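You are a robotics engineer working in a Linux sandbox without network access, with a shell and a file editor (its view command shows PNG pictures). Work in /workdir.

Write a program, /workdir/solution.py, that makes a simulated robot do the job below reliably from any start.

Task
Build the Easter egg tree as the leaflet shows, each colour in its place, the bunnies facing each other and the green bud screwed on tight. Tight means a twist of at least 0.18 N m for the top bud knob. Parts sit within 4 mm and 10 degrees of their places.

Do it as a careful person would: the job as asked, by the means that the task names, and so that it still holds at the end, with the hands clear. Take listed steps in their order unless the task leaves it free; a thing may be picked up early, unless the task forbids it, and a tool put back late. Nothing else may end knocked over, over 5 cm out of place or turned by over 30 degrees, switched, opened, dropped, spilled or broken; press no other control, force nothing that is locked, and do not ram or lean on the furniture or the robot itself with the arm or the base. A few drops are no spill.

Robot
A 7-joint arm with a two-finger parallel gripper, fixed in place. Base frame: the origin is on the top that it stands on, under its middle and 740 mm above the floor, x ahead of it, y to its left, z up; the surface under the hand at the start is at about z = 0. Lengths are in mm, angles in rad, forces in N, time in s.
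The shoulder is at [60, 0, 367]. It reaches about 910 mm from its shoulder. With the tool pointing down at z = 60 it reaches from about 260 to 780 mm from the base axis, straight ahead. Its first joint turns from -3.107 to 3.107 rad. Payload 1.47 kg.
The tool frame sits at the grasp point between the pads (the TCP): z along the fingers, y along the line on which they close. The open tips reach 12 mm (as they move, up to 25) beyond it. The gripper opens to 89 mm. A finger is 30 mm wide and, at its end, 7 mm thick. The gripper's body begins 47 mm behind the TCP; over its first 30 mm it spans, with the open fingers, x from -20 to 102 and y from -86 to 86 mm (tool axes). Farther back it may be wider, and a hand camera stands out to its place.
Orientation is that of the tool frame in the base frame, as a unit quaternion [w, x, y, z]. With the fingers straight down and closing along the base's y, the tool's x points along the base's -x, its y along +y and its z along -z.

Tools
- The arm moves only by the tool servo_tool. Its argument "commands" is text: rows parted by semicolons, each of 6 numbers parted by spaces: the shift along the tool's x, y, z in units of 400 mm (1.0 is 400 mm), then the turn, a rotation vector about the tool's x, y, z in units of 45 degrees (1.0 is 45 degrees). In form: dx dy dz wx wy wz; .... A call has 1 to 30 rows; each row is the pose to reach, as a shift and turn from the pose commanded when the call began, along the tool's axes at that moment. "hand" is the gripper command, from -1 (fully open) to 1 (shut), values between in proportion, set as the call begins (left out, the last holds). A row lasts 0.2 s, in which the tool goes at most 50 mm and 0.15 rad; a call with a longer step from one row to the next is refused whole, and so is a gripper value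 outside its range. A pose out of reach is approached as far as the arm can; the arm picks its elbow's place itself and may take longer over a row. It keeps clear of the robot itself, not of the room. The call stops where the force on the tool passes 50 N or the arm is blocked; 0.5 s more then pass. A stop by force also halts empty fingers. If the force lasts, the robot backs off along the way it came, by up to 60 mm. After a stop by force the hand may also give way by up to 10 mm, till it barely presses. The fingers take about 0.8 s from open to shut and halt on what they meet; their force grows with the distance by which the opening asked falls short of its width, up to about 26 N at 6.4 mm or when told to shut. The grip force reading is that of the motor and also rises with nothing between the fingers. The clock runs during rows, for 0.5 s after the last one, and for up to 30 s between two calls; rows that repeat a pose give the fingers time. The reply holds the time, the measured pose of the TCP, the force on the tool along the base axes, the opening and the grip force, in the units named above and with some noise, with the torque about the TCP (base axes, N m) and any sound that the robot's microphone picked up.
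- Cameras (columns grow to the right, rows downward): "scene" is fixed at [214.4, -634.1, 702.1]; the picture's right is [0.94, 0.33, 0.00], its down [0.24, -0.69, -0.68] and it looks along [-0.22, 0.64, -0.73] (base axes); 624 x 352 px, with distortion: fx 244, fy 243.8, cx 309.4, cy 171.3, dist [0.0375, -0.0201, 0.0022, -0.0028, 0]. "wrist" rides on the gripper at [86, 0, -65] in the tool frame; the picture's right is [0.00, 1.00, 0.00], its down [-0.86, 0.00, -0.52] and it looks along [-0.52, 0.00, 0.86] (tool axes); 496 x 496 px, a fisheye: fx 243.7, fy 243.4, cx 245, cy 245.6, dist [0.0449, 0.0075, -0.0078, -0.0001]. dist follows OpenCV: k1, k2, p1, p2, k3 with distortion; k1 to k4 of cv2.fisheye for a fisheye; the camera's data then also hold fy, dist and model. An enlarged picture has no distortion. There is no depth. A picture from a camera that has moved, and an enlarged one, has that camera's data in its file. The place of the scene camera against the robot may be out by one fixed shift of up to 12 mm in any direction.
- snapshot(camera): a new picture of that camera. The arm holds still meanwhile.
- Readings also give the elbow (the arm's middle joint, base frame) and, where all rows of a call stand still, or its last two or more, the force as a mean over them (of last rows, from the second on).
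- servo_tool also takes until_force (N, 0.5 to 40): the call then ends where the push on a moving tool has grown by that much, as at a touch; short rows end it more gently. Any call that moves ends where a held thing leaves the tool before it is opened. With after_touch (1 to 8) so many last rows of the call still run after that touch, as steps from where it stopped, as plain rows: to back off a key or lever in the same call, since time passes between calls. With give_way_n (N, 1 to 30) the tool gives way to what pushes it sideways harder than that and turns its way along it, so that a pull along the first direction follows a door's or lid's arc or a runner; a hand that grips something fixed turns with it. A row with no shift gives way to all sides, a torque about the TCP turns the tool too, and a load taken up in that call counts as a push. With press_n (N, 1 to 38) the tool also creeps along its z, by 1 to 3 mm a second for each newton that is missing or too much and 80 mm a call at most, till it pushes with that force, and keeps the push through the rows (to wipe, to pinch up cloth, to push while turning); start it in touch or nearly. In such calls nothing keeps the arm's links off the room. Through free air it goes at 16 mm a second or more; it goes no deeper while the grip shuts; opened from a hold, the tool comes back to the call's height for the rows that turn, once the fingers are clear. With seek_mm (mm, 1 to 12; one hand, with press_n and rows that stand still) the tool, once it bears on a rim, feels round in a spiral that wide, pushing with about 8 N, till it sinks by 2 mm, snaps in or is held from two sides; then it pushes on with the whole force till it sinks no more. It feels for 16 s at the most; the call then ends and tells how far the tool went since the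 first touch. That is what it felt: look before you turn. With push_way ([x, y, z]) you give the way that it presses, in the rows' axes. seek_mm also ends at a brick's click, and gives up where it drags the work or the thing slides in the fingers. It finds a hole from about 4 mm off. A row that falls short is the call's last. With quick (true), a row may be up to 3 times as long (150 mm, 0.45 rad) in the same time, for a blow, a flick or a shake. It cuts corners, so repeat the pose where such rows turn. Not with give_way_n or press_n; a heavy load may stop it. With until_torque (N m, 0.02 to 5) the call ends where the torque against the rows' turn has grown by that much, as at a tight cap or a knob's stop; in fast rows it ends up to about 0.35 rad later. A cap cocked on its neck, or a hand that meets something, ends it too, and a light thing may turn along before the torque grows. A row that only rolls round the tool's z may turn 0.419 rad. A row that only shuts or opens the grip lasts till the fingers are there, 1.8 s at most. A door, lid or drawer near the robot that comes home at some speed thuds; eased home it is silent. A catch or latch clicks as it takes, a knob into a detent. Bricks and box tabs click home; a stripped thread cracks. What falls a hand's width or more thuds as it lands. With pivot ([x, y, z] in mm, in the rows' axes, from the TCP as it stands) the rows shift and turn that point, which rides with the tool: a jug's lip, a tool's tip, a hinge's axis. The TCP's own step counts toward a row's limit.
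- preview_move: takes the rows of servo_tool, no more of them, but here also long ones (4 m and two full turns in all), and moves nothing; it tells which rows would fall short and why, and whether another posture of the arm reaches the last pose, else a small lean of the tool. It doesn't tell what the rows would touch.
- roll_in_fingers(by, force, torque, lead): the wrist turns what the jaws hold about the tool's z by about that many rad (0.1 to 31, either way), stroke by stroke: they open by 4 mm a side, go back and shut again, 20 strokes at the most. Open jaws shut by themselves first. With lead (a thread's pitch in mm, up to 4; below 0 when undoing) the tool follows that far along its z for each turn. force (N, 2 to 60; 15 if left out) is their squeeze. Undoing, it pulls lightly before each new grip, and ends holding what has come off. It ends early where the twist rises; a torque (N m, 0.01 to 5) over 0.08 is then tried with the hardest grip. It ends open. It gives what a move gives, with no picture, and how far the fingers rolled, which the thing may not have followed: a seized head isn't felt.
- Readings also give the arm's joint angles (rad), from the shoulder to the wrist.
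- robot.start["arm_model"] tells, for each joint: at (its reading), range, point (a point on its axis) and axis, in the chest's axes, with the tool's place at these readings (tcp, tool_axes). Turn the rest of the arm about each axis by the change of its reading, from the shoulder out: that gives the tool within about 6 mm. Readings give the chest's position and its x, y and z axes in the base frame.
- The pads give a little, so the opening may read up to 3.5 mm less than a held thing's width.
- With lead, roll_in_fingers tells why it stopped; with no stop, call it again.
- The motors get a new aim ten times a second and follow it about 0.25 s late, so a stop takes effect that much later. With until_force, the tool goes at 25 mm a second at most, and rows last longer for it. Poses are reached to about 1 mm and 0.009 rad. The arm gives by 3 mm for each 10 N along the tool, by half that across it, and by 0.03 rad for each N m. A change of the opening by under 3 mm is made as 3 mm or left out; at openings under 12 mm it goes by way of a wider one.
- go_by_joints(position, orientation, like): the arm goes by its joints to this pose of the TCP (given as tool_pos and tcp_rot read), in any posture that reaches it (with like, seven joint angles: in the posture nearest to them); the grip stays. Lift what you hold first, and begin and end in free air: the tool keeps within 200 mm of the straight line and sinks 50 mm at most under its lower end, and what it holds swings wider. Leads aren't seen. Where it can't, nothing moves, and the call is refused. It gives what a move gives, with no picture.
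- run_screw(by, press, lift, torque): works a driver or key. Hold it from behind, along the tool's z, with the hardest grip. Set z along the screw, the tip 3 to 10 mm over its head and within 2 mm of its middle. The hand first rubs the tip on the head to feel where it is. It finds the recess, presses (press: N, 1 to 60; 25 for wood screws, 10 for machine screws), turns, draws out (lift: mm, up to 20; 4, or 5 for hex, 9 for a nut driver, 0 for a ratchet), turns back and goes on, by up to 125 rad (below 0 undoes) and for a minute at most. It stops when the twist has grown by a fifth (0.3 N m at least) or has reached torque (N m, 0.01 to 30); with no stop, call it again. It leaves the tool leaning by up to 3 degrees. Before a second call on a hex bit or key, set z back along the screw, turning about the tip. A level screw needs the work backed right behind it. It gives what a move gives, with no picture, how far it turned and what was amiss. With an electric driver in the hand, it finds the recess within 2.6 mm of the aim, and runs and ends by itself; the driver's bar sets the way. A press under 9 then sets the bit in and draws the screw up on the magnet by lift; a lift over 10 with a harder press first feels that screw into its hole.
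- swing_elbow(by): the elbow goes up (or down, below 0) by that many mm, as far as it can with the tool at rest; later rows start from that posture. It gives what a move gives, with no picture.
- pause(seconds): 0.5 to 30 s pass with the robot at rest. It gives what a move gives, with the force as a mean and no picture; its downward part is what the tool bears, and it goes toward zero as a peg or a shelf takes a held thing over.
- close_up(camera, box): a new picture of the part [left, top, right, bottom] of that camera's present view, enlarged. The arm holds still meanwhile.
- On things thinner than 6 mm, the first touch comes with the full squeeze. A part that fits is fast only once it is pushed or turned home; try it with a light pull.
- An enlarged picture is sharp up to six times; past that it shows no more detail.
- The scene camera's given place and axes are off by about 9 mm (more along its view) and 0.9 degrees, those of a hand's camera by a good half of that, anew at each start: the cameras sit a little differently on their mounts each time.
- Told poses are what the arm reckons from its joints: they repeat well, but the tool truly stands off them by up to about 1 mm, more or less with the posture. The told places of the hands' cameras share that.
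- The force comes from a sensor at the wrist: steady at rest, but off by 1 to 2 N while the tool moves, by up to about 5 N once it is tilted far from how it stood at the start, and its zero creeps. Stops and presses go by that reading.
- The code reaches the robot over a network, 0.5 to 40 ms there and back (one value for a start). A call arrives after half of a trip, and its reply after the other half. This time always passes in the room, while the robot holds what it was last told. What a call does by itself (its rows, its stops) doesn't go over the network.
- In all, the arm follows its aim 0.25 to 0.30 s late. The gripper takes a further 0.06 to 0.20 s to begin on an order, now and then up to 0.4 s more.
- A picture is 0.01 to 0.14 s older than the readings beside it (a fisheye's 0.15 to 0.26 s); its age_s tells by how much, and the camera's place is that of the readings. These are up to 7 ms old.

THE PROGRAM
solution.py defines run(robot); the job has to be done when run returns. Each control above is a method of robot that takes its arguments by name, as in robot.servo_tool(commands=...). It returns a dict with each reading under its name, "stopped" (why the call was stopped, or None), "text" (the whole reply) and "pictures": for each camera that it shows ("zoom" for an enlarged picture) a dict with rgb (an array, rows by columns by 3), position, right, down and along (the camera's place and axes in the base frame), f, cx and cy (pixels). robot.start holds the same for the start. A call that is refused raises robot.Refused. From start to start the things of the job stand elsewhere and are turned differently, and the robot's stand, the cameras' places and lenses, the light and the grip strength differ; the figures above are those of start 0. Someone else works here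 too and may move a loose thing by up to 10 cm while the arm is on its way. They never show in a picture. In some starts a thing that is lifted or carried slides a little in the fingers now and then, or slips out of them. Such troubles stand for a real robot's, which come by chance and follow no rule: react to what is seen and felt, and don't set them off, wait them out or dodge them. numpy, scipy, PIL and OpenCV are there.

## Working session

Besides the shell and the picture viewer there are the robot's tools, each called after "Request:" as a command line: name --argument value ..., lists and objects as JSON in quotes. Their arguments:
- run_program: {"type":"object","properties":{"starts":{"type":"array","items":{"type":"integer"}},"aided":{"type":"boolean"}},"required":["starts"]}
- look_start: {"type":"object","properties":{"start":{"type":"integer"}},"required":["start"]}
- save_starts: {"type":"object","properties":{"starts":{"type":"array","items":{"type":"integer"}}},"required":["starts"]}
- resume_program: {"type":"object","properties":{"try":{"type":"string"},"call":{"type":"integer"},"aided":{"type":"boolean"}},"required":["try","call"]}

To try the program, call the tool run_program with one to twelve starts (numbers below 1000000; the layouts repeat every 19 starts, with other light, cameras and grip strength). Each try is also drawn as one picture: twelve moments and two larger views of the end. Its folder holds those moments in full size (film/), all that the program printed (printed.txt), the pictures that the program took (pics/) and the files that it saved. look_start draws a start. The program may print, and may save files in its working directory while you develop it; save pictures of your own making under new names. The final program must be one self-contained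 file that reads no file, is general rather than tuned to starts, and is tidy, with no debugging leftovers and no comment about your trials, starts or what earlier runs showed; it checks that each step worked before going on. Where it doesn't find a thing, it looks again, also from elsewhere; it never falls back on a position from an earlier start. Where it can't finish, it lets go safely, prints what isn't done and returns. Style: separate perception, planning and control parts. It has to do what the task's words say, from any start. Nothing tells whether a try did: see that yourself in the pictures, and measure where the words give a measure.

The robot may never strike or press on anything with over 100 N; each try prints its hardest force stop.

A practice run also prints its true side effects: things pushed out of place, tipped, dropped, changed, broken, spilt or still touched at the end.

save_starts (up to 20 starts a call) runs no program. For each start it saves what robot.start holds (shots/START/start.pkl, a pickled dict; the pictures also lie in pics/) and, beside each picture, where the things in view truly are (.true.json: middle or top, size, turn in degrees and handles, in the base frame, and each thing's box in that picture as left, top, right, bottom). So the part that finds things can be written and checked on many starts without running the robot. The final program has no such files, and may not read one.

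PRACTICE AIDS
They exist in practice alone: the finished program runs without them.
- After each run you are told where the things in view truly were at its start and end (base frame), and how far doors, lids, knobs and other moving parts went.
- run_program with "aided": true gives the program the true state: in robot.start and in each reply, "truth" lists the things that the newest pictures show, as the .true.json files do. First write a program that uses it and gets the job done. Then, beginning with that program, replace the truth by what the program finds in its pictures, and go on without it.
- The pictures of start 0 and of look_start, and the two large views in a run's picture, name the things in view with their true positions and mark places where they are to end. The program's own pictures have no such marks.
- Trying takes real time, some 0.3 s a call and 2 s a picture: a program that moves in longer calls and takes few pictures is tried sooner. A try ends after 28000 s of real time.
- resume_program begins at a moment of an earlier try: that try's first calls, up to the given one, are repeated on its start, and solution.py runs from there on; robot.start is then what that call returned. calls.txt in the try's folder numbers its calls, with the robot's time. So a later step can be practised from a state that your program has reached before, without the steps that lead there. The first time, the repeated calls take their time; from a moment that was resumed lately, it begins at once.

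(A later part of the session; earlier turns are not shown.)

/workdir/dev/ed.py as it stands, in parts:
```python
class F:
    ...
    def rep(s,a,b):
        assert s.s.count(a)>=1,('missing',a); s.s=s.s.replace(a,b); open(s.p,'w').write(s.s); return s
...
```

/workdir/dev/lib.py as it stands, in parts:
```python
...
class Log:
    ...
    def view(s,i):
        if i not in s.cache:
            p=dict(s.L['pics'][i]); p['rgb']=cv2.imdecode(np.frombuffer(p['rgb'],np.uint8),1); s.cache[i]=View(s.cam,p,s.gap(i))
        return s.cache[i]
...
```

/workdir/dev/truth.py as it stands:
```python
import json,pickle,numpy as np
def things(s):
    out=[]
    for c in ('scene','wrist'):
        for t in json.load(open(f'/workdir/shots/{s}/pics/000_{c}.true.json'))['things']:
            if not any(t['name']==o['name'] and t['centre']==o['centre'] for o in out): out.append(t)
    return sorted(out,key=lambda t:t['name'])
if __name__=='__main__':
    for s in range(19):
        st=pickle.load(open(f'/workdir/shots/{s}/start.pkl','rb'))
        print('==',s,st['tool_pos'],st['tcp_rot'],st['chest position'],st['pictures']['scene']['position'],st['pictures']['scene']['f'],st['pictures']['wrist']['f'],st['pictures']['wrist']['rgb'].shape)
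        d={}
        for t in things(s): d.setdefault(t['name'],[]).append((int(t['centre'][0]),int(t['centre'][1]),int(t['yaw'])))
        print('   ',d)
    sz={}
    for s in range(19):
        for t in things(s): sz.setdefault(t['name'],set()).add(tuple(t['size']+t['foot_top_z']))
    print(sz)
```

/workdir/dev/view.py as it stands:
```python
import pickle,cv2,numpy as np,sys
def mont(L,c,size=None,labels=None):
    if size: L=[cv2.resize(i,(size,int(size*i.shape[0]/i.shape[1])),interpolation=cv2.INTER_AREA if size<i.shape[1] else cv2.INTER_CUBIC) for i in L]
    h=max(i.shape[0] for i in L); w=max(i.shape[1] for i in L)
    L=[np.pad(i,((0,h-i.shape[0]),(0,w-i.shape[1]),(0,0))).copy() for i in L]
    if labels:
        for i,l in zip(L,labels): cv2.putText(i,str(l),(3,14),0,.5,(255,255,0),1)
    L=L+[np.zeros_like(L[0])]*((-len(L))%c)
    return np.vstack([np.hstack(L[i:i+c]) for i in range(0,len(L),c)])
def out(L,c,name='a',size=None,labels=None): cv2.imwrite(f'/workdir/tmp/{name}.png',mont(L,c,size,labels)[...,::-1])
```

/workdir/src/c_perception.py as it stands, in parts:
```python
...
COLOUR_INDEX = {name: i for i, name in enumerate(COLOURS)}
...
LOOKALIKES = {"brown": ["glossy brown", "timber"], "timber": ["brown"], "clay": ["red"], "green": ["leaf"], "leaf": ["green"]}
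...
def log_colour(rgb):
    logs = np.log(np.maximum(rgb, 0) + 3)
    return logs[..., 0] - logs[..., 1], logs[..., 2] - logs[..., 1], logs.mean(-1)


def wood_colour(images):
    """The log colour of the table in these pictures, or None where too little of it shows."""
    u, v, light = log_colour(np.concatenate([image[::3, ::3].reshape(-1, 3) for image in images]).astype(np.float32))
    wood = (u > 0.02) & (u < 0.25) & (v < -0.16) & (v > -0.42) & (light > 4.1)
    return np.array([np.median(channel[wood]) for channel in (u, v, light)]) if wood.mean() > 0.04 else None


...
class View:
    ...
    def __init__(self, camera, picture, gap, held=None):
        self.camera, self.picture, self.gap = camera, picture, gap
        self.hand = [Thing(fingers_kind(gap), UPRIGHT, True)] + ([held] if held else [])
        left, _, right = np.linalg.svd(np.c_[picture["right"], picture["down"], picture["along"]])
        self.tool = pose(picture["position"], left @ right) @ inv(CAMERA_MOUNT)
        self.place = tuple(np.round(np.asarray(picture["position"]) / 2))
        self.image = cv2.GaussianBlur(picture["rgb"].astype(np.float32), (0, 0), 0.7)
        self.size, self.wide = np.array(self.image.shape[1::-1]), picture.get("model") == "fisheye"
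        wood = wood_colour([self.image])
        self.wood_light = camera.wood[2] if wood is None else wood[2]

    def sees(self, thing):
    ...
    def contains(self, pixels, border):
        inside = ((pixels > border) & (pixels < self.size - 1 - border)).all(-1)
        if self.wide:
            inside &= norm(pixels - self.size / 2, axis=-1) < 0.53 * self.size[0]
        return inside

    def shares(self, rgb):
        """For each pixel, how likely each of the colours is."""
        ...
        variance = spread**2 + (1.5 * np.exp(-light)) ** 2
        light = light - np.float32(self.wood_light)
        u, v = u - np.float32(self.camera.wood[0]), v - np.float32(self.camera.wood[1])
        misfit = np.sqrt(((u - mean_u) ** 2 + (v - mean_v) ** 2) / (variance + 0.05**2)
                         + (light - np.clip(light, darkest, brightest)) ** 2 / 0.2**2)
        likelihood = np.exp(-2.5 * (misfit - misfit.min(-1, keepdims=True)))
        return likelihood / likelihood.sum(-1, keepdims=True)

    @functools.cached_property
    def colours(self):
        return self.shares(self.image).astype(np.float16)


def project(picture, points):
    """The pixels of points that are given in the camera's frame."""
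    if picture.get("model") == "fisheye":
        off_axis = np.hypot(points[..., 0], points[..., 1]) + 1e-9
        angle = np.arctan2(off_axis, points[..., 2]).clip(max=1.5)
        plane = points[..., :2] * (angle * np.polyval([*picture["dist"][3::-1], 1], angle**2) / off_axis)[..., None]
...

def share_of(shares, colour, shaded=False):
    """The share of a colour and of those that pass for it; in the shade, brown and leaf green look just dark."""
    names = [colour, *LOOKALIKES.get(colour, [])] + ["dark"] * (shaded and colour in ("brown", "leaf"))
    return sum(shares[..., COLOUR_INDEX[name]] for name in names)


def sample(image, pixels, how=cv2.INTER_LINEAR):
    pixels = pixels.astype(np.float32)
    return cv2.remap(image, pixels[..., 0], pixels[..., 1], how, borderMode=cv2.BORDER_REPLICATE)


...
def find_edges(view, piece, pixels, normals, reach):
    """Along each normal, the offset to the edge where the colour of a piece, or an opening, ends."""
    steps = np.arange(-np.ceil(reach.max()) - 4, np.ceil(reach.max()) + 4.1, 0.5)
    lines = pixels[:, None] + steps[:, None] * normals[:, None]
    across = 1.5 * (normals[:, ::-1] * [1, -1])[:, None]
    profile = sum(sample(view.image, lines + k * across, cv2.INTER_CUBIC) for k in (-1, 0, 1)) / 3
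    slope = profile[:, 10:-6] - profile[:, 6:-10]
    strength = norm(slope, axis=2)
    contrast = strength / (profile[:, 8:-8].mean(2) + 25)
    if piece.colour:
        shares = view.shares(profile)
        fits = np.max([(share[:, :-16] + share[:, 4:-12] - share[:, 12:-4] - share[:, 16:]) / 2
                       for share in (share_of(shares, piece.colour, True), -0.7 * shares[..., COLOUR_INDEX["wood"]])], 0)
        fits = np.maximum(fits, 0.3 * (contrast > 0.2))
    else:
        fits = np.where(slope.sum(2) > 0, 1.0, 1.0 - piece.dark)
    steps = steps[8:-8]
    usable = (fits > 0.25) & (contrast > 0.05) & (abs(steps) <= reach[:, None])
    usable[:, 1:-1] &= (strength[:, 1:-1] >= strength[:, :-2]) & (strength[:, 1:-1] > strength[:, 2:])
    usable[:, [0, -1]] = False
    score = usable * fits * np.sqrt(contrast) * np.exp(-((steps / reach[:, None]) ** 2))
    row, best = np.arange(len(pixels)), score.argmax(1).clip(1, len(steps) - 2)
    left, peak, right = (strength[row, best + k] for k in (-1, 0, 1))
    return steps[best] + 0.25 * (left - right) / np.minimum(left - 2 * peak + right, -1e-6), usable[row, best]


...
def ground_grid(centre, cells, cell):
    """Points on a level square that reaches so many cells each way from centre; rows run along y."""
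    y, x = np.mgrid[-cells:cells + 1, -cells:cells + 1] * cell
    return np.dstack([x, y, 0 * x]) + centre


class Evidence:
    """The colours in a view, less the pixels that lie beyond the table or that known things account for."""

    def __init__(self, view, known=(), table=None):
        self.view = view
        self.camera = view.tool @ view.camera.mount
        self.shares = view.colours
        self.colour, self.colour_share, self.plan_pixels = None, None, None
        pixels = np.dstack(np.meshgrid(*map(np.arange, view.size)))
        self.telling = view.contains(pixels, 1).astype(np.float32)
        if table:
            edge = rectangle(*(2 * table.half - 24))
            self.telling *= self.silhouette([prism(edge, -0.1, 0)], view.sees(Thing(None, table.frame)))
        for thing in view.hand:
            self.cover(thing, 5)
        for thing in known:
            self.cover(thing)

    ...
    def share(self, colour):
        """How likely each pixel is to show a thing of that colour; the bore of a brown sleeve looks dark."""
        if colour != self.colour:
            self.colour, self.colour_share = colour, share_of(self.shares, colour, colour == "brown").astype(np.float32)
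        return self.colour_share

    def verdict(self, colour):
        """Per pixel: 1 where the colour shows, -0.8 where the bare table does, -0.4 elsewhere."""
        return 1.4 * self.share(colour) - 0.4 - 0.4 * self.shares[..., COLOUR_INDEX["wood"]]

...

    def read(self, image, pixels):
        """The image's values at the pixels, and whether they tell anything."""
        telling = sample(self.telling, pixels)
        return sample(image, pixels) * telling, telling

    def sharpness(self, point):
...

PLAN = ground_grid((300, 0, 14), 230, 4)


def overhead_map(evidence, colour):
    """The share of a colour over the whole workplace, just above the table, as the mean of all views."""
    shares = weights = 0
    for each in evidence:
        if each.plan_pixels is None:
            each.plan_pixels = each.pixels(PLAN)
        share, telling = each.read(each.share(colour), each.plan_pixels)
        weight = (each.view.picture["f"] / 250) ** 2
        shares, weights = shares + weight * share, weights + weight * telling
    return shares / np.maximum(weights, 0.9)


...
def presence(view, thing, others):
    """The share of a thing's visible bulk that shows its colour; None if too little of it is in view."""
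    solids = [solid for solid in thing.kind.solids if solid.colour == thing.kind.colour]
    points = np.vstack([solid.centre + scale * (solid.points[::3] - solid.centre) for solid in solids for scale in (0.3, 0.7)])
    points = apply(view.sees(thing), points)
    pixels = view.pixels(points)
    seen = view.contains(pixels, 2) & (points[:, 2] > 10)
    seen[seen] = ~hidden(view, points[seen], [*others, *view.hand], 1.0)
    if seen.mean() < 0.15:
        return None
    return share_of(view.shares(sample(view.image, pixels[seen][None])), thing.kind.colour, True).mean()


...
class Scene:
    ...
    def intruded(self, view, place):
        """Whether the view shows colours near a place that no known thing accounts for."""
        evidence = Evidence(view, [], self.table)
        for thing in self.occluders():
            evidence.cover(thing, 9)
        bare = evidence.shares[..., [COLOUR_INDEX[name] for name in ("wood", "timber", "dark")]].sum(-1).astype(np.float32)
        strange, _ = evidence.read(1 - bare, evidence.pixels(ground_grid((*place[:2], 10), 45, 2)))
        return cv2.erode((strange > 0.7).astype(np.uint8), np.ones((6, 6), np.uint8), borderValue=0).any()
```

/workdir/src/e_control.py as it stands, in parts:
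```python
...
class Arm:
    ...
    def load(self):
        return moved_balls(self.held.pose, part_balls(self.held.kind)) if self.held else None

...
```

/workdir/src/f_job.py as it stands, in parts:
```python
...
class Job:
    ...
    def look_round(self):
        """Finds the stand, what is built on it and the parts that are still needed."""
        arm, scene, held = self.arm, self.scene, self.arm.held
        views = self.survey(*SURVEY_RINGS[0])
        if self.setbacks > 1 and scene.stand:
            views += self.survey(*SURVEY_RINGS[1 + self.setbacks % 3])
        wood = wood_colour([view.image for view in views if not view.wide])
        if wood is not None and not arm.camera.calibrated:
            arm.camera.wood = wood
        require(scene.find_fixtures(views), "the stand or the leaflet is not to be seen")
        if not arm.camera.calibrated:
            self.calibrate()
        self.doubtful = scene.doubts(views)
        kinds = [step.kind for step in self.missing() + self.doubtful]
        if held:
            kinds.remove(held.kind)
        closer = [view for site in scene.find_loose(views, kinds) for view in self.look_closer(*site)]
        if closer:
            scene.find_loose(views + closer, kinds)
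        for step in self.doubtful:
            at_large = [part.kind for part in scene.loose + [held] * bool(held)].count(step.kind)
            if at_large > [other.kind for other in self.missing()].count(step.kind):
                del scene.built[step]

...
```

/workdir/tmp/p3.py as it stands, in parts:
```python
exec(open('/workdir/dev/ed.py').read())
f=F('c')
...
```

```bash
cd /workdir; ls runs | tail -20; ls runs/052_start0 runs/052_start3; tail -5 runs/052_start0/calls.txt; tail -5 runs/052_start0/printed.txt; tail -5 runs/052_start3/calls.txt; cat dev/lib.py; cat dev/t_find.py; cat dev/suffix.py; cat dev/make.py
```

```text
049_start10
049_start12
049_start14
049_start17
049_start9
050_start12
050_start13
050_start16
050_start17
050_start8
050_start9
051_start16
052_start0
052_start1
052_start15
052_start16
052_start18
052_start3
052_start6
052_start7
runs/052_start0:
calls.txt
film
film.png
pics
printed.txt
solution.py

runs/052_start3:
calls.txt
film
film.png
pics
printed.txt
solution.py
94 82.8 s servo_tool
95 84.0 s servo_tool
96 84.0 s snapshot
97 84.0 s close_up
98 84.1 s close_up
96 89.0 s swing_elbow
97 90.2 s servo_tool
98 90.2 s snapshot
99 90.2 s close_up
100 90.3 s close_up
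import glob,pickle,sys,time
sys.path.insert(0,'/workdir/dev')
for f in sorted(glob.glob('/workdir/src/[a-f]_*.py')): exec(compile(open(f).read(),f,'exec'))
from view import out
np.set_printoptions(precision=2,suppress=True,linewidth=170)
PAL=np.array([[200,170,120],[255,140,0],[110,50,20],[230,100,60],[255,0,0],[255,255,255],[120,200,100],[0,110,0],[60,120,255],[150,60,220],[255,130,190],[255,255,0],[0,0,0],[170,90,70]],float)
def classes(v): return (v.shares(v.image)@PAL).astype(np.uint8)
def load(r): return pickle.load(open(glob.glob(f'/workdir/runs/{r}/log.pkl')[0] if '_' in r else glob.glob(f'/workdir/runs/{r}*/log.pkl')[0],'rb'))
def draw(v,things,around=()):
    im=v.picture['rgb'].copy()
    for t in things:
        o=[a for a in around if a is not t]+([] if t.kind.name=='fingers' else [Thing(fingers_kind(v.gap),UPRIGHT,True)])
        for pc,X,u,n in outline_samples(v,t,o,5):
            for p in u: cv2.circle(im,tuple((p*16).astype(int)),10,(0,255,255),-1,cv2.LINE_AA,4)
    return im
def vec(T): v=to_vector(T); v[3:]=np.degrees(v[3:]); return v
KINDS={k.name:k for k in [s.kind for s in leaflet_steps()]+[STAND,LEAFLET,ROBOT_BASE]}
class Log:
    def __init__(s,r):
        s.L=load(r); s.cam=Camera(); s.cache={}; s.fits=s.L['fits']; s.calls=s.L['calls']; s.cam.wood=s.fits[-1]['wood']; s.cam.error=s.fits[-1]['error']
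    def gap(s,i):
        for n,k,r,t in s.calls[:s.L['pics'][i]['call']][::-1]:
            if 'finger_gap' in r: return r['finger_gap']
        return 88.9
    def view(s,i):
        if i not in s.cache:
            p=dict(s.L['pics'][i]); p['rgb']=cv2.imdecode(np.frombuffer(p['rgb'],np.uint8),1); s.cache[i]=View(s.cam,p,s.gap(i))
        return s.cache[i]
    def thing(s,t,gap=None): return Thing(fingers_kind(gap) if t[0]=='fingers' else KINDS[t[0]],t[1].copy(),t[2])
    def show(s,n,last=2):
        f=s.fits[n]; s.cam.error=f['error']; around=[s.thing(t) for t in f['around']]
        return [draw(s.view(i),[s.thing(g['thing'],gap) for g in f['guesses'] if not g['views'] or i in g['views']],around) for i,gap in f['views'][-last:]]
def scene_at(G,call=None):
    st=G.L['states'][call or max(G.L['states'])]; s=Scene(); s.table=Table(*st['table']); s.leaflet=Thing(LEAFLET,st['leaflet']); s.stand=Thing(STAND,st['stand']); G.cam.error=st['error']
    s.steps=leaflet_steps(); s.loose=[Thing(KINDS[n],p) for n,p,_ in st['loose']]; s.built={s.steps[i]:Thing(s.steps[i].kind,p) for i,p in st['built'].items()}; return s
exec(open('/workdir/dev/lib.py').read())
def scene_of(G):
    st=G.L['states'][min(G.L['states'])]; s=Scene(); s.table=Table(*st['table']); s.leaflet=Thing(LEAFLET,st['leaflet']); s.stand=Thing(STAND,st['stand']); G.cam.error=st['error']; return s
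def survey_of(G): return [G.view(i) for i,_ in G.fits[0]['views']]
from truth import things as truth
def check(r,verbose=False):
    G=Log(r); s=scene_of(G); V=survey_of(G); t0=time.time(); sup={}
    loc=s.locate
    def spy(p,v,x):
        g=loc(p,v,x); sup[p]=g.support()
        if verbose: print('   ',p.kind.name,p.upright,p.centre,round(heading(p.pose[:2,0])),round(sup[p],2))
        return g
    s.locate=spy; s.find_loose(V,[x.kind for x in leaflet_steps()]); T=truth(int(glob.glob(f'/workdir/runs/{r}*')[0].split('start')[1])%19); o=[]
    for p in s.loose:
        t=min(T,key=lambda t:norm(np.array(t['centre'][:2])-p.centre[:2])); d=p.centre[:2]-t['centre'][:2]
        dy=(heading(p.pose[:2,0])-t['yaw']+90)%p.kind.period-90 if p.kind.period and norm(d)<20 else 0
        if 2<norm(d)<20 or abs(dy)>3 or sup[p]<.8 or p.upright==(p.kind is BUD): o.append('%s%s %.0f,%.0f y%.0f s%.2f'%(p.kind.name,'' if p.upright else '(L)',*d,dy,sup[p]))
    print(r,len(s.loose),'%.0fs'%(time.time()-t0),'; '.join(o)); return G,s,V
if __name__=='__main__' and len(sys.argv)>1:
    for r in sys.argv[1:]: check(r)


# ---- DEV LOGGING (not in the final file)
import pickle, time, traceback, os, sys
np.set_printoptions(precision=1, suppress=True, linewidth=170)
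LOG = dict(calls=[], pics=[], fits=[], notes=[], states={})
def _vec(T): v = to_vector(T); v[3:] = np.degrees(v[3:]); return v
def note(*a):
    LOG['notes'].append('[%d] ' % len(LOG['calls']) + ' '.join(str(x) for x in a))
USUAL = ('stops so far', 'out of reach, approached as far as the arm can: row 1', 'clock', 'tool_pos', 'tcp_rot', 'contact_force', 'ft_torque', 'finger_gap', 'grip_force', 'joint', 'elbow', 'chest', 'mean force', 'stopped', 'fingers rolled', 'strokes')
class Recorder:
    def __init__(s, robot): s.r = robot; s.start = robot.start; s.Refused = robot.Refused
    def __getattr__(s, name):
        def call(**kw):
            t = time.time(); reply = getattr(s.r, name)(**kw)
            for k, p in reply.get('pictures', {}).items():
                p['index'] = len(LOG['pics']); LOG['pics'].append({**p, 'rgb': cv2.imencode('.png', p['rgb'])[1].tobytes(), 'call': len(LOG['calls']) + 1})
            LOG['calls'].append((name, kw, {k: v for k, v in reply.items() if k != 'pictures'}, time.time() - t))
            if name not in ('snapshot', 'close_up', 'preview_move'):
                odd = [l for l in reply['text'].split('\n') if not l.startswith(USUAL)]
                if odd: note('ODD', odd)
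            return reply
        return call
_fit = fit
def _th(t): return (t.kind.name, t.pose.copy(), t.in_hand)
def fit(guesses, views, around=(), reaches=(4, 2, 1, 0.6), mount_spread=None):
    e0 = views[0].camera.error if views else None
    _fit(guesses, views, around, reaches, mount_spread)
    who = sys._getframe(1).f_code.co_name
    LOG['fits'].append(dict(who=who, call=len(LOG['calls']), views=[(v.picture['index'], v.gap) for v in views], around=[_th(t) for t in [*around, *(views[-1].hand[1:] if views else [])] if all(t is not g.thing for g in guesses)],
        reaches=reaches, e0=e0, error=views[0].camera.error, wood=views[0].camera.wood,
        guesses=[dict(thing=_th(g.thing), first=g.first, frame=g.frame, spread=g.spread, support=g.support(), views=g.views and [v.picture['index'] for v in g.views]) for g in guesses]))
    g = guesses[-1]
    if sys._getframe(2).f_code.co_name not in ('find_loose', 'confirm') and who != 'find_loose':
        d = _vec(inv(g.frame) @ g.thing.pose @ inv(g.first) @ g.frame); wide = who in ('attempt', 'track_branch', 'sits')
        note(' #%d' % (len(LOG['fits']) - 1), who, g.thing.kind.name, d, 's%.2f' % g.support(), '!' * bool(not wide and who not in ('find_fixtures', 'calibrate') and (g.support() < 0.7 or norm(d[:3]) > (4.5 if who == 'locate' else 2.5))))
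_presence = presence
def presence(view, thing, others):
    r = _presence(view, thing, others)
    if r is not None: note(' #p%d presence' % view.picture['index'], thing.kind.name, '%.2f' % r, '')
    return r
def _wrap(cls, name, after=None):
    f = getattr(cls, name)
    def g(self, *a, **k):
        try: r = f(self, *a, **k)
        except Trouble as e:
            if not getattr(e, 'noted', 0): e.noted = 1; note('TROUBLE in', name, e)
            raise
        if after: after(self, r, *a, **k)
        return r
    setattr(cls, name, g)
def _state(job):
    s = job.scene
    return dict(table=(s.table.frame, s.table.half), leaflet=s.leaflet.pose, stand=s.stand.pose, loose=[_th(t) for t in s.loose], built={job.steps.index(k): t.pose for k, t in s.built.items()},
                error=job.arm.camera.error, wood=job.arm.camera.wood, offset=job.arm.offset, held=job.arm.held and _th(job.arm.held), grip_gap=job.arm.grip_gap, release_gap=job.arm.release_gap, tight=job.bud_is_tight)
def _keep(job, *a, **k): LOG['states'][len(LOG['calls'])] = _state(job)
KINDS = {k.name: k for k in [s.kind for s in leaflet_steps()] + [STAND, LEAFLET, ROBOT_BASE]}
def restore(job, st):
    s = job.scene; s.table = Table(*st['table']); s.leaflet = Thing(LEAFLET, st['leaflet']); s.stand = Thing(STAND, st['stand'])
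    s.loose = [Thing(KINDS[n], p) for n, p, _ in st['loose']]; s.built = {job.steps[i]: Thing(job.steps[i].kind, p) for i, p in st['built'].items()}
    job.arm.camera.error, job.arm.camera.wood, job.arm.camera.calibrated = st['error'], st['wood'], True; job.bud_is_tight = st.get('tight', False)
    if st.get('held'): job.arm.held, job.arm.grip_gap = Thing(KINDS[st['held'][0]], st['held'][1], True), st['grip_gap']; job.arm.release_gap = st.get('release_gap', st['grip_gap'] + 10)
def _chosen(job, t, *a, **k):
    if t: note('plan', t.part.kind.name, '' if t.part.upright else 'LYING', 'c%.1f' % t.cost, 'hold', t.hold.point, np.round(to_polar(t.start @ t.grasp)[:5]).astype(int), np.round(to_polar(t.goal @ t.grasp)[:5]).astype(int), '!' * bool(t.cost > 12))
    else: note('plan none of', len(a[0]))
_wrap(Job, 'choose', _chosen)
_wrap(Job, 'look_round', lambda j, r: (note('LOOKED mount', _vec(j.arm.camera.error), 'found', len(j.scene.loose), 'of', len(j.missing()), [t.kind.name for t in j.scene.loose if not t.upright]), _keep(j)))
_wrap(Job, 'build', lambda j, r, s: (note('BUILT', s.kind.name, ''), _keep(j)))
_wrap(Job, 'take', lambda j, r, t: note('taken gap', j.arm.gap, ''))
_wrap(Job, 'work')
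_wrap(Job, 'inspect')
_wrap(Job, 'put_down', lambda j, r, g: (note('PUT DOWN', j.scene.loose[-1].kind.name), _keep(j)))
_wrap(Arm, 'feel', lambda a, r, way, steps, force, **k: note('feel', force, r, a.tool[:3, 3], a.force, '!' * (force > 5)))
_wrap(Arm, 'twist', lambda a, r: note('twist %.3f' % r, 'grip', max(c[2].get('grip_force', 0) for c in LOG['calls'][-5:])))
_wrap(Job, 'insert', lambda j, r, s: note('home', (inv(j.scene.seat(s)) @ j.arm.tool @ j.arm.held.pose)[:3, 3], ''))
_wrap(Arm, 'command', lambda a, r, name, **k: name != 'servo_tool' and note(name, r, a.told, LOG['calls'][-1][2].get('fingers rolled', ''), '' if name != 'roll_in_fingers' else '.'))
_track_held = Scene.track_held
def _track(self, held, views, play):
    first = held.pose; r = _track_held(self, held, views, play); d = _vec(held.pose @ inv(first)); m = norm(apply(held.pose, held.kind.centre) - apply(first, held.kind.centre))
    if m > 1.2 or norm(d[3:]) > 3 or r < 0.7: note('SLID', held.kind.name, '%.1f mm %.1f deg s%.2f' % (m, norm(d[3:]), r))
    return r
Scene.track_held = _track
_wrap(Scene, 'track_branch', lambda s, r, step, v: note('branch', step.kind.name, _vec(inv(s.seat(step)) @ s.built[step].pose), 's%.2f' % r, '!' * bool(r < 0.7)))
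_wrap(Scene, 'doubts', lambda s, r, v: r and note('DOUBTS', [x.kind.name for x in r]))
_wrap(Job, 'unwind' if 0 else 'free_hand')
if RESUME:
    _look = Job.look_round
    def _first(j): restore(j, RESUME); _keep(j); Job.look_round = _look
    Job.look_round = _first
def run(robot):
    t0 = time.time(); job = None
    try:
        job = Job(Recorder(robot)); DEV_HOOK(job)
    except Exception as e:
        note('EXC', traceback.format_exc()[-700:] if not isinstance(e, Trouble) else e); print(LOG['notes'][-1])
    try: _keep(job)
    except Exception: pass
    print('%d calls %d pics %.0fs (robot %.0fs)' % (len(LOG['calls']), len(LOG['pics']), time.time() - t0, sum(c[3] for c in LOG['calls'])))
    pickle.dump(LOG, open('log.pkl', 'wb')); open('notes.txt', 'w').write('\n'.join(LOG['notes']) + '\n')

_free_run = Space.free_run
def _fr(self, joints, tools):
    r = _free_run(self, joints, tools)
    if r < len(tools): note('CUT', r, 'of', len(tools), joints, '!')
    return r
Space.free_run = _fr
_stand_move = stand_move
def stand_move(scene, steps, worth):
    r = _stand_move(scene, steps, worth)
    if r: note('MOVE STAND', r[0][:2, 3] - scene.stand.pose[:2, 3], _vec(inv(scene.stand.pose) @ r[0])[5].round(), '!')
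    return r
_wrap(Job, 'place_stand', _keep)
_wrap(Scene, 'sits', lambda s, r, step, v: r is not True and note('SITS', step.kind.name, r, '!' * (r is False)))
"""make.py [final] | [resume RUN CALL] [hook FILE]"""
import glob,sys,pickle,numpy as np
a=sys.argv[1:]; s=''.join(open(f).read() for f in sorted(glob.glob('/workdir/src/[a-f]_*.py')))
if 'final' not in a:
    res='None'
    if 'resume' in a:
        i=a.index('resume'); L=pickle.load(open(sorted(glob.glob(f'/workdir/runs/{a[i+1]}*/log.pkl'))[0],'rb')); print(sorted(L['states']))
        res='__import__("pickle").loads(%r)'%pickle.dumps(L['states'][int(a[i+2])])
    s+='\nRESUME = '+res+'\nDEV_HOOK = lambda job: job.run()\n'+open('/workdir/dev/suffix.py').read()
    if 'hook' in a: s+=open(a[a.index('hook')+1]).read()
compile(s,'solution.py','exec'); open('/workdir/solution.py','w').write(s)
```

```bash
cd /workdir; cp -r src tmp/src_052; cat dev/ed.py; (time python3 dev/t_find.py 052_start1 052_start15 052_start18 052_start6 052_start7 052_start16 050_start9 050_start12) 2>&1 | tee tmp/find_before.txt
```

```text
class F:
    def __init__(s,c):
        import glob; s.p=glob.glob(f'/workdir/src/{c}_*.py')[0]; s.s=open(s.p).read()
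    def rep(s,a,b):
        assert s.s.count(a)>=1,('missing',a); s.s=s.s.replace(a,b); open(s.p,'w').write(s.s); return s
    def cut(s,a,b,new):
        i=s.s.index(a); j=s.s.index(b,i); s.s=s.s[:i]+new+s.s[j:]; open(s.p,'w').write(s.s); return s
052_start1 19 29s medium branch 174,-132 y0 s0.76; white bunny 11,63 y0 s0.71; brown bunny -55,-3 y0 s0.71
052_start15 19 27s white bunny 0,0 y0 s0.75
052_start18 19 32s long branch 1,-1 y0 s0.77; white bunny 1,-0 y0 s0.77; brown bunny 46,25 y0 s0.72
052_start6 19 27s white bunny -2,1 y1 s0.77; brown bunny -76,-40 y0 s0.79; pink egg -2,2 y0 s0.92; pink egg -1,2 y0 s0.99; blue egg -1,2 y0 s1.00; yellow egg -1,2 y0 s0.98; purple egg -1,2 y0 s0.98
052_start7 19 32s medium branch 0,1 y-0 s0.79; short branch 0,0 y-0 s0.72; white bunny -0,0 y-0 s0.79; brown bunny 16,78 y0 s0.79; tulip 61,22 y0 s0.73
052_start16 19 29s white bunny -1,-1 y1 s0.70; short sleeve 0,0 y0 s0.80
050_start9 19 30s medium branch 1,1 y-0 s0.69; short branch -0,-1 y0 s0.75; white bunny -1,-1 y0 s0.73; brown bunny -56,9 y0 s0.63
050_start12 19 26s short branch -0,0 y1 s0.78

real	3m54.641s
user	3m50.133s
sys	0m3.857s
```

```bash
cd /workdir; python3 - <<'E'
exec(open('/workdir/dev/ed.py').read())
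c=F('c')
c.rep('''        self.image = cv2.GaussianBlur(picture["rgb"].astype(np.float32), (0, 0), 0.7)
        self.size, self.wide = np.array(self.image.shape[1::-1]), picture.get("model") == "fisheye"
        wood = wood_colour([self.image])
        self.wood_light = camera.wood[2] if wood is None else wood[2]
''','''        self.size, self.wide = np.array(picture["rgb"].shape[1::-1]), picture.get("model") == "fisheye"
        wood = wood_colour([self])
        self.wood_light = camera.wood[2] if wood is None else wood[2]

    @property
    @functools.lru_cache(maxsize=6)
    def image(self):
        return cv2.GaussianBlur(self.picture["rgb"].astype(np.float32), (0, 0), 0.7)
''')
c.rep('''def wood_colour(images):
    """The log colour of the table in these pictures, or None where too little of it shows."""
    u, v, light = log_colour(np.concatenate([image[::3, ::3].reshape(-1, 3) for image in images]).astype(np.float32))
''','''def wood_colour(views):
    """The log colour of the table in these views, or None where too little of it shows."""
    u, v, light = log_colour(np.concatenate([view.image[::3, ::3].reshape(-1, 3) for view in views]))
''')
c.rep('''    def colours(self):
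        return self.shares(self.image).astype(np.float16)
''','''    def colours(self):
        """For each of the colours, a picture of how likely it is, as bytes."""
        strips = [np.round(255 * self.shares(strip)).astype(np.uint8) for strip in np.array_split(self.image, 32)]
        return np.concatenate(strips).transpose(2, 0, 1).copy()

    def share(self, names):
        """How likely each pixel is to show one of these colours."""
        return self.colours[[COLOUR_INDEX[name] for name in names]].sum(0, np.float32) / np.float32(255)
''')
c.rep('''def share_of(shares, colour, shaded=False):
    """The share of a colour and of those that pass for it; in the shade, brown and leaf green look just dark."""
    names = [colour, *LOOKALIKES.get(colour, [])] + ["dark"] * (shaded and colour in ("brown", "leaf"))
    return sum(shares[..., COLOUR_INDEX[name]] for name in names)
''','''def share_of(shares, colour):
    """The share of a colour and of those that pass for it; in the shade, brown and leaf green look just dark."""
    names = [colour, *LOOKALIKES.get(colour, [])] + ["dark"] * (colour in ("brown", "leaf"))
    return sum(shares[..., COLOUR_INDEX[name]] for name in names)
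''')
c.rep('share_of(shares, piece.colour, True)','share_of(shares, piece.colour)').rep('thing.kind.colour, True).mean()','thing.kind.colour).mean()')
c.rep('''        self.shares = view.colours
        self.colour, self.colour_share, self.plan_pixels = None, None, None
        pixels = np.dstack(np.meshgrid(*map(np.arange, view.size)))
        self.telling = view.contains(pixels, 1).astype(np.float32)
''','''        pixels = np.dstack(np.meshgrid(*map(np.arange, view.size)))
        self.telling = view.contains(pixels, 1).astype(np.uint8)
''')
c.rep('''        if colour != self.colour:
            self.colour, self.colour_share = colour, share_of(self.shares, colour, colour == "brown").astype(np.float32)
        return self.colour_share
''','''        return self.view.share([colour, *LOOKALIKES.get(colour, [])] + ["dark"] * (colour == "brown"))
''')
c.rep('0.4 * self.shares[..., COLOUR_INDEX["wood"]]','0.4 * self.share("wood")')
c.rep('''        telling = sample(self.telling, pixels)
        return sample(image, pixels) * telling, telling
''','''        telling = sample(self.telling.astype(np.float32), pixels)
        return sample(image, pixels) * telling, telling
''')
c.rep('''        telling = sample(self.telling, pixels)
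        if not telling''','''        telling = sample(self.telling.astype(np.float32), pixels)
        if not telling''')
c.rep('''    def read(self, image, pixels):''','''    @functools.cached_property
    def plan_pixels(self):
        return self.pixels(PLAN).clip(-9, 2000).astype(np.float16)

    def read(self, image, pixels):''')
c.rep('''        if each.plan_pixels is None:
            each.plan_pixels = each.pixels(PLAN)
        share, telling = each.read(each.share(colour), each.plan_pixels)''','''        share, telling = each.read(each.share(colour), each.plan_pixels.astype(np.float32))''')
c.rep('''PLAN = ground_grid((300, 0, 14), 230, 4)


def overhead_map''','''def overhead_map''')
c.rep('''class Evidence:''','''PLAN = ground_grid((300, 0, 14), 230, 4)


class Evidence:''')
c.rep('''        bare = evidence.shares[..., [COLOUR_INDEX[name] for name in ("wood", "timber", "dark")]].sum(-1).astype(np.float32)
''','''        bare = view.share(("wood", "timber", "dark"))
''')
F('f').rep('wood_colour([view.image for view in views if not view.wide])','wood_colour([view for view in views if not view.wide])')
E
grep -n "share_of" src/*.py; python3 dev/t_mem.py 052_start1
```

```text
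src/c_perception.py:129:def share_of(shares, colour):
src/c_perception.py:217:                       for share in (share_of(shares, piece.colour), -0.7 * shares[..., COLOUR_INDEX["wood"]])], 0)
src/c_perception.py:544:    return share_of(view.shares(sample(view.image, pixels[seen][None])), thing.kind.colour).mean()
base 90.0234375
log 154.03515625 211.1171875
33 {(np.int64(496), np.int64(496))} views 21.015625 57.08203125
fixtures 86.859375 94.140625 4.734087705612183
loose 186.71484375 197.52734375 16.69365167617798 19
```

```bash
cd /workdir; (python3 dev/t_find.py 052_start1 052_start15 052_start18 052_start6 052_start7 052_start16 050_start9 050_start12 > tmp/find_after.txt 2>&1 &) ; cat > dev/t_roll.py <<'E'
import pickle,sys,glob,numpy as np
for r in sys.argv[1:]:
    L=pickle.load(open(f'/workdir/runs/{r}/log.pkl','rb')); print(r)
    C=L['calls']
    for i,(n,k,rep,t) in enumerate(C):
        if n=='roll_in_fingers':
            prev=next(c[2] for c in C[:i][::-1] if 'joint angles' in c[2])
            print('  ',i,k.get('by'),'q7 %.2f->%.2f'%(prev['joint angles'][6],rep['joint angles'][6]),'q5 %.2f q6 %.2f'%tuple(rep['joint angles'][4:6]),'z %.1f->%.1f'%(prev['tool_pos'][2],rep['tool_pos'][2]),'gap',rep['finger_gap'],rep.get('fingers rolled'),rep.get('strokes'),'|',rep['stopped'])
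    del L,C
E
python3 dev/t_roll.py 052_start16 052_start1 052_start15 052_start18 052_start6 052_start7 050_start9 050_start12 050_start13 050_start17; grep -n "BUD" src/*.py
```

```text
052_start16
   823 20 q7 1.16->-1.14 q5 -0.96 q6 1.39 z 220.8->221.5 gap 45.2 12.409 5 | None
   824 20 q7 -1.14->2.93 q5 0.06 q6 0.89 z 221.5->220.2 gap 45.2 17.471 6 | None
   825 20 q7 2.93->3.06 q5 0.47 q6 0.96 z 220.2->219.7 gap 30.8 0.0 3 | the arm has no room for the strokes
   826 1.5 q7 3.06->3.06 q5 0.47 q6 0.96 z 219.7->219.8 gap 30.8 0.0 3 | the arm has no room for the strokes
   840 1.5 q7 3.06->3.06 q5 0.47 q6 0.96 z 219.5->219.7 gap 30.8 0.0 3 | the arm has no room for the strokes
   854 1.5 q7 3.06->3.06 q5 0.47 q6 0.96 z 219.5->219.7 gap 30.8 0.0 3 | the arm has no room for the strokes
052_start1
   1082 20 q7 -1.49->2.67 q5 0.41 q6 0.83 z 220.4->219.1 gap 45.2 20.001 7 | None
   1083 20 q7 2.67->3.06 q5 0.58 q6 0.88 z 219.1->216.3 gap 45.2 16.232 6 | None
   1084 20 q7 3.06->1.92 q5 0.33 q6 0.79 z 216.3->216.4 gap 45.2 1.484 3 | the twist at the wrist rose to the torque asked for
   1085 1.5 q7 1.92->2.28 q5 0.37 q6 0.80 z 216.4->216.3 gap 45.2 0.297 2 | the twist at the wrist rose to the torque asked for
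052_start15
   781 20 q7 -0.56->2.55 q5 0.01 q6 0.74 z 221.5->217.1 gap 45.2 18.85 7 | None
   782 20 q7 2.55->2.75 q5 -0.01 q6 0.73 z 217.1->216.3 gap 45.2 15.882 6 | None
   783 20 q7 2.75->-0.37 q5 0.00 q6 0.72 z 216.3->215.0 gap 45.2 3.002 4 | the twist at the wrist rose to the torque asked for
   784 1.5 q7 -0.37->0.02 q5 0.00 q6 0.72 z 215.0->215.0 gap 45.2 0.157 2 | the twist at the wrist rose to the torque asked for
052_start18
   979 20 q7 -1.32->2.61 q5 0.30 q6 0.97 z 221.2->217.7 gap 45.1 16.93 6 | None
   980 20 q7 2.61->2.91 q5 0.37 q6 0.96 z 217.7->214.7 gap 45.1 12.915 5 | None
   981 20 q7 2.91->0.92 q5 -0.15 q6 0.93 z 214.7->213.6 gap 45.1 7.61 5 | the twist at the wrist rose to the torque asked for
   982 1.5 q7 0.92->1.24 q5 -0.07 q6 0.92 z 213.6->213.6 gap 45.1 0.157 2 | the twist at the wrist rose to the torque asked for
   996 1.5 q7 1.41->2.16 q5 0.38 q6 0.96 z 213.4->213.2 gap 45.1 1.501 3 | None
052_start6
   879 20 q7 -1.77->0.07 q5 -0.03 q6 0.85 z 220.6->218.1 gap 45.2 14.137 6 | None
   880 20 q7 0.07->2.94 q5 0.34 q6 0.87 z 218.1->214.8 gap 45.2 15.708 6 | None
   881 20 q7 2.94->0.93 q5 -0.12 q6 0.82 z 214.8->213.0 gap 45.2 8.098 5 | the twist at the wrist rose to the torque asked for
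   882 1.5 q7 0.93->2.16 q5 0.24 q6 0.84 z 213.0->212.8 gap 45.2 1.501 2 | None
052_start7
   832 20 q7 -1.32->2.84 q5 0.28 q6 0.78 z 220.7->216.6 gap 45.1 20.001 7 | None
   833 20 q7 2.84->3.06 q5 0.45 q6 0.81 z 216.6->214.0 gap 45.1 16.057 6 | None
   834 20 q7 3.06->1.09 q5 0.19 q6 0.76 z 214.0->213.8 gap 45.1 1.868 3 | the twist at the wrist rose to the torque asked for
   835 1.5 q7 1.09->1.48 q5 0.23 q6 0.76 z 213.8->213.5 gap 45.1 0.279 2 | the twist at the wrist rose to the torque asked for
   849 1.5 q7 1.67->2.07 q5 0.29 q6 0.76 z 213.5->213.3 gap 45.1 0.244 2 | the twist at the wrist rose to the torque asked for
   863 1.5 q7 2.26->2.58 q5 0.35 q6 0.77 z 213.2->213.0 gap 45.1 0.227 2 | the twist at the wrist rose to the torque asked for
050_start9
   823 20 q7 -0.02->2.95 q5 0.51 q6 0.87 z 220.8->216.5 gap 45.2 19.373 7 | None
   824 20 q7 2.95->2.92 q5 0.55 q6 0.87 z 216.5->213.7 gap 45.2 15.708 6 | None
   825 20 q7 2.92->1.67 q5 0.36 q6 0.79 z 213.7->213.2 gap 45.2 2.321 3 | the twist at the wrist rose to the torque asked for
   826 1.5 q7 1.67->2.69 q5 0.53 q6 0.84 z 213.2->212.6 gap 45.2 1.501 4 | None
050_start12
   828 20 q7 -1.13->2.26 q5 0.35 q6 0.99 z 220.2->216.1 gap 45.2 19.565 7 | None
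   829 20 q7 2.26->2.91 q5 0.43 q6 1.00 z 216.1->213.6 gap 45.2 13.282 5 | None
   830 20 q7 2.91->1.02 q5 0.00 q6 0.93 z 213.6->212.4 gap 45.2 4.957 4 | the twist at the wrist rose to the torque asked for
   831 1.5 q7 1.02->2.21 q5 0.44 q6 0.99 z 212.4->212.2 gap 45.2 1.501 2 | None
050_start13
   845 20 q7 1.13->-0.90 q5 -0.78 q6 1.17 z 220.6->218.3 gap 45.2 12.828 5 | None
   846 20 q7 -0.90->-0.10 q5 -0.75 q6 1.13 z 218.3->214.8 gap 45.2 16.546 6 | None
   847 20 q7 -0.10->0.86 q5 -0.43 q6 0.95 z 214.8->213.2 gap 45.2 8.098 5 | the twist at the wrist rose to the torque asked for
   848 1.5 q7 0.86->1.26 q5 -0.32 q6 0.92 z 213.2->213.1 gap 45.2 0.297 2 | the twist at the wrist rose to the torque asked for
050_start17
   792 20 q7 -0.61->2.81 q5 0.56 q6 0.93 z 221.3->216.2 gap 45.2 19.897 7 | None
   793 20 q7 2.81->2.77 q5 0.61 q6 0.94 z 216.2->213.1 gap 45.2 15.708 6 | None
   794 20 q7 2.77->1.18 q5 0.32 q6 0.83 z 213.1->213.7 gap 45.2 2.286 3 | the twist at the wrist rose to the torque asked for
   795 1.5 q7 1.18->2.49 q5 0.56 q6 0.92 z 213.7->213.7 gap 45.2 1.501 2 | None
   809 1.5 q7 2.67->2.16 q5 0.50 q6 0.88 z 213.7->213.7 gap 45.2 1.501 2 | None
   823 1.5 q7 2.33->2.72 q5 0.62 q6 0.93 z 213.7->213.1 gap 45.2 1.501 2 | None
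src/b_kit.py:105:BUD = Kind(
src/b_kit.py:185:            steps.append(Step(BUD, shift(*POST, height), STUD_TOP - height))
src/c_perception.py:635:        patches = [(part.centre, part.kind.radius) for part in self.loose if not part.upright and part.kind is not BUD]
src/d_planning.py:412:    if kind is BUD:
src/d_planning.py:561:    return transfers(space, part, same_poses(step.kind, seat), step.depth + 30, (0,) if step.kind is BUD else SEATING_TILTS)
src/f_job.py:291:        home = min(seat[2, 3], (self.scene.stand.pose @ step.seat)[2, 3]) + THREAD_LENGTH * (step.kind is BUD)
src/f_job.py:292:        last_rim = seat[2, 3] + step.depth if not step.on_post or step.kind is BUD else POST_TOP
src/f_job.py:343:        if step.kind is BUD:
```

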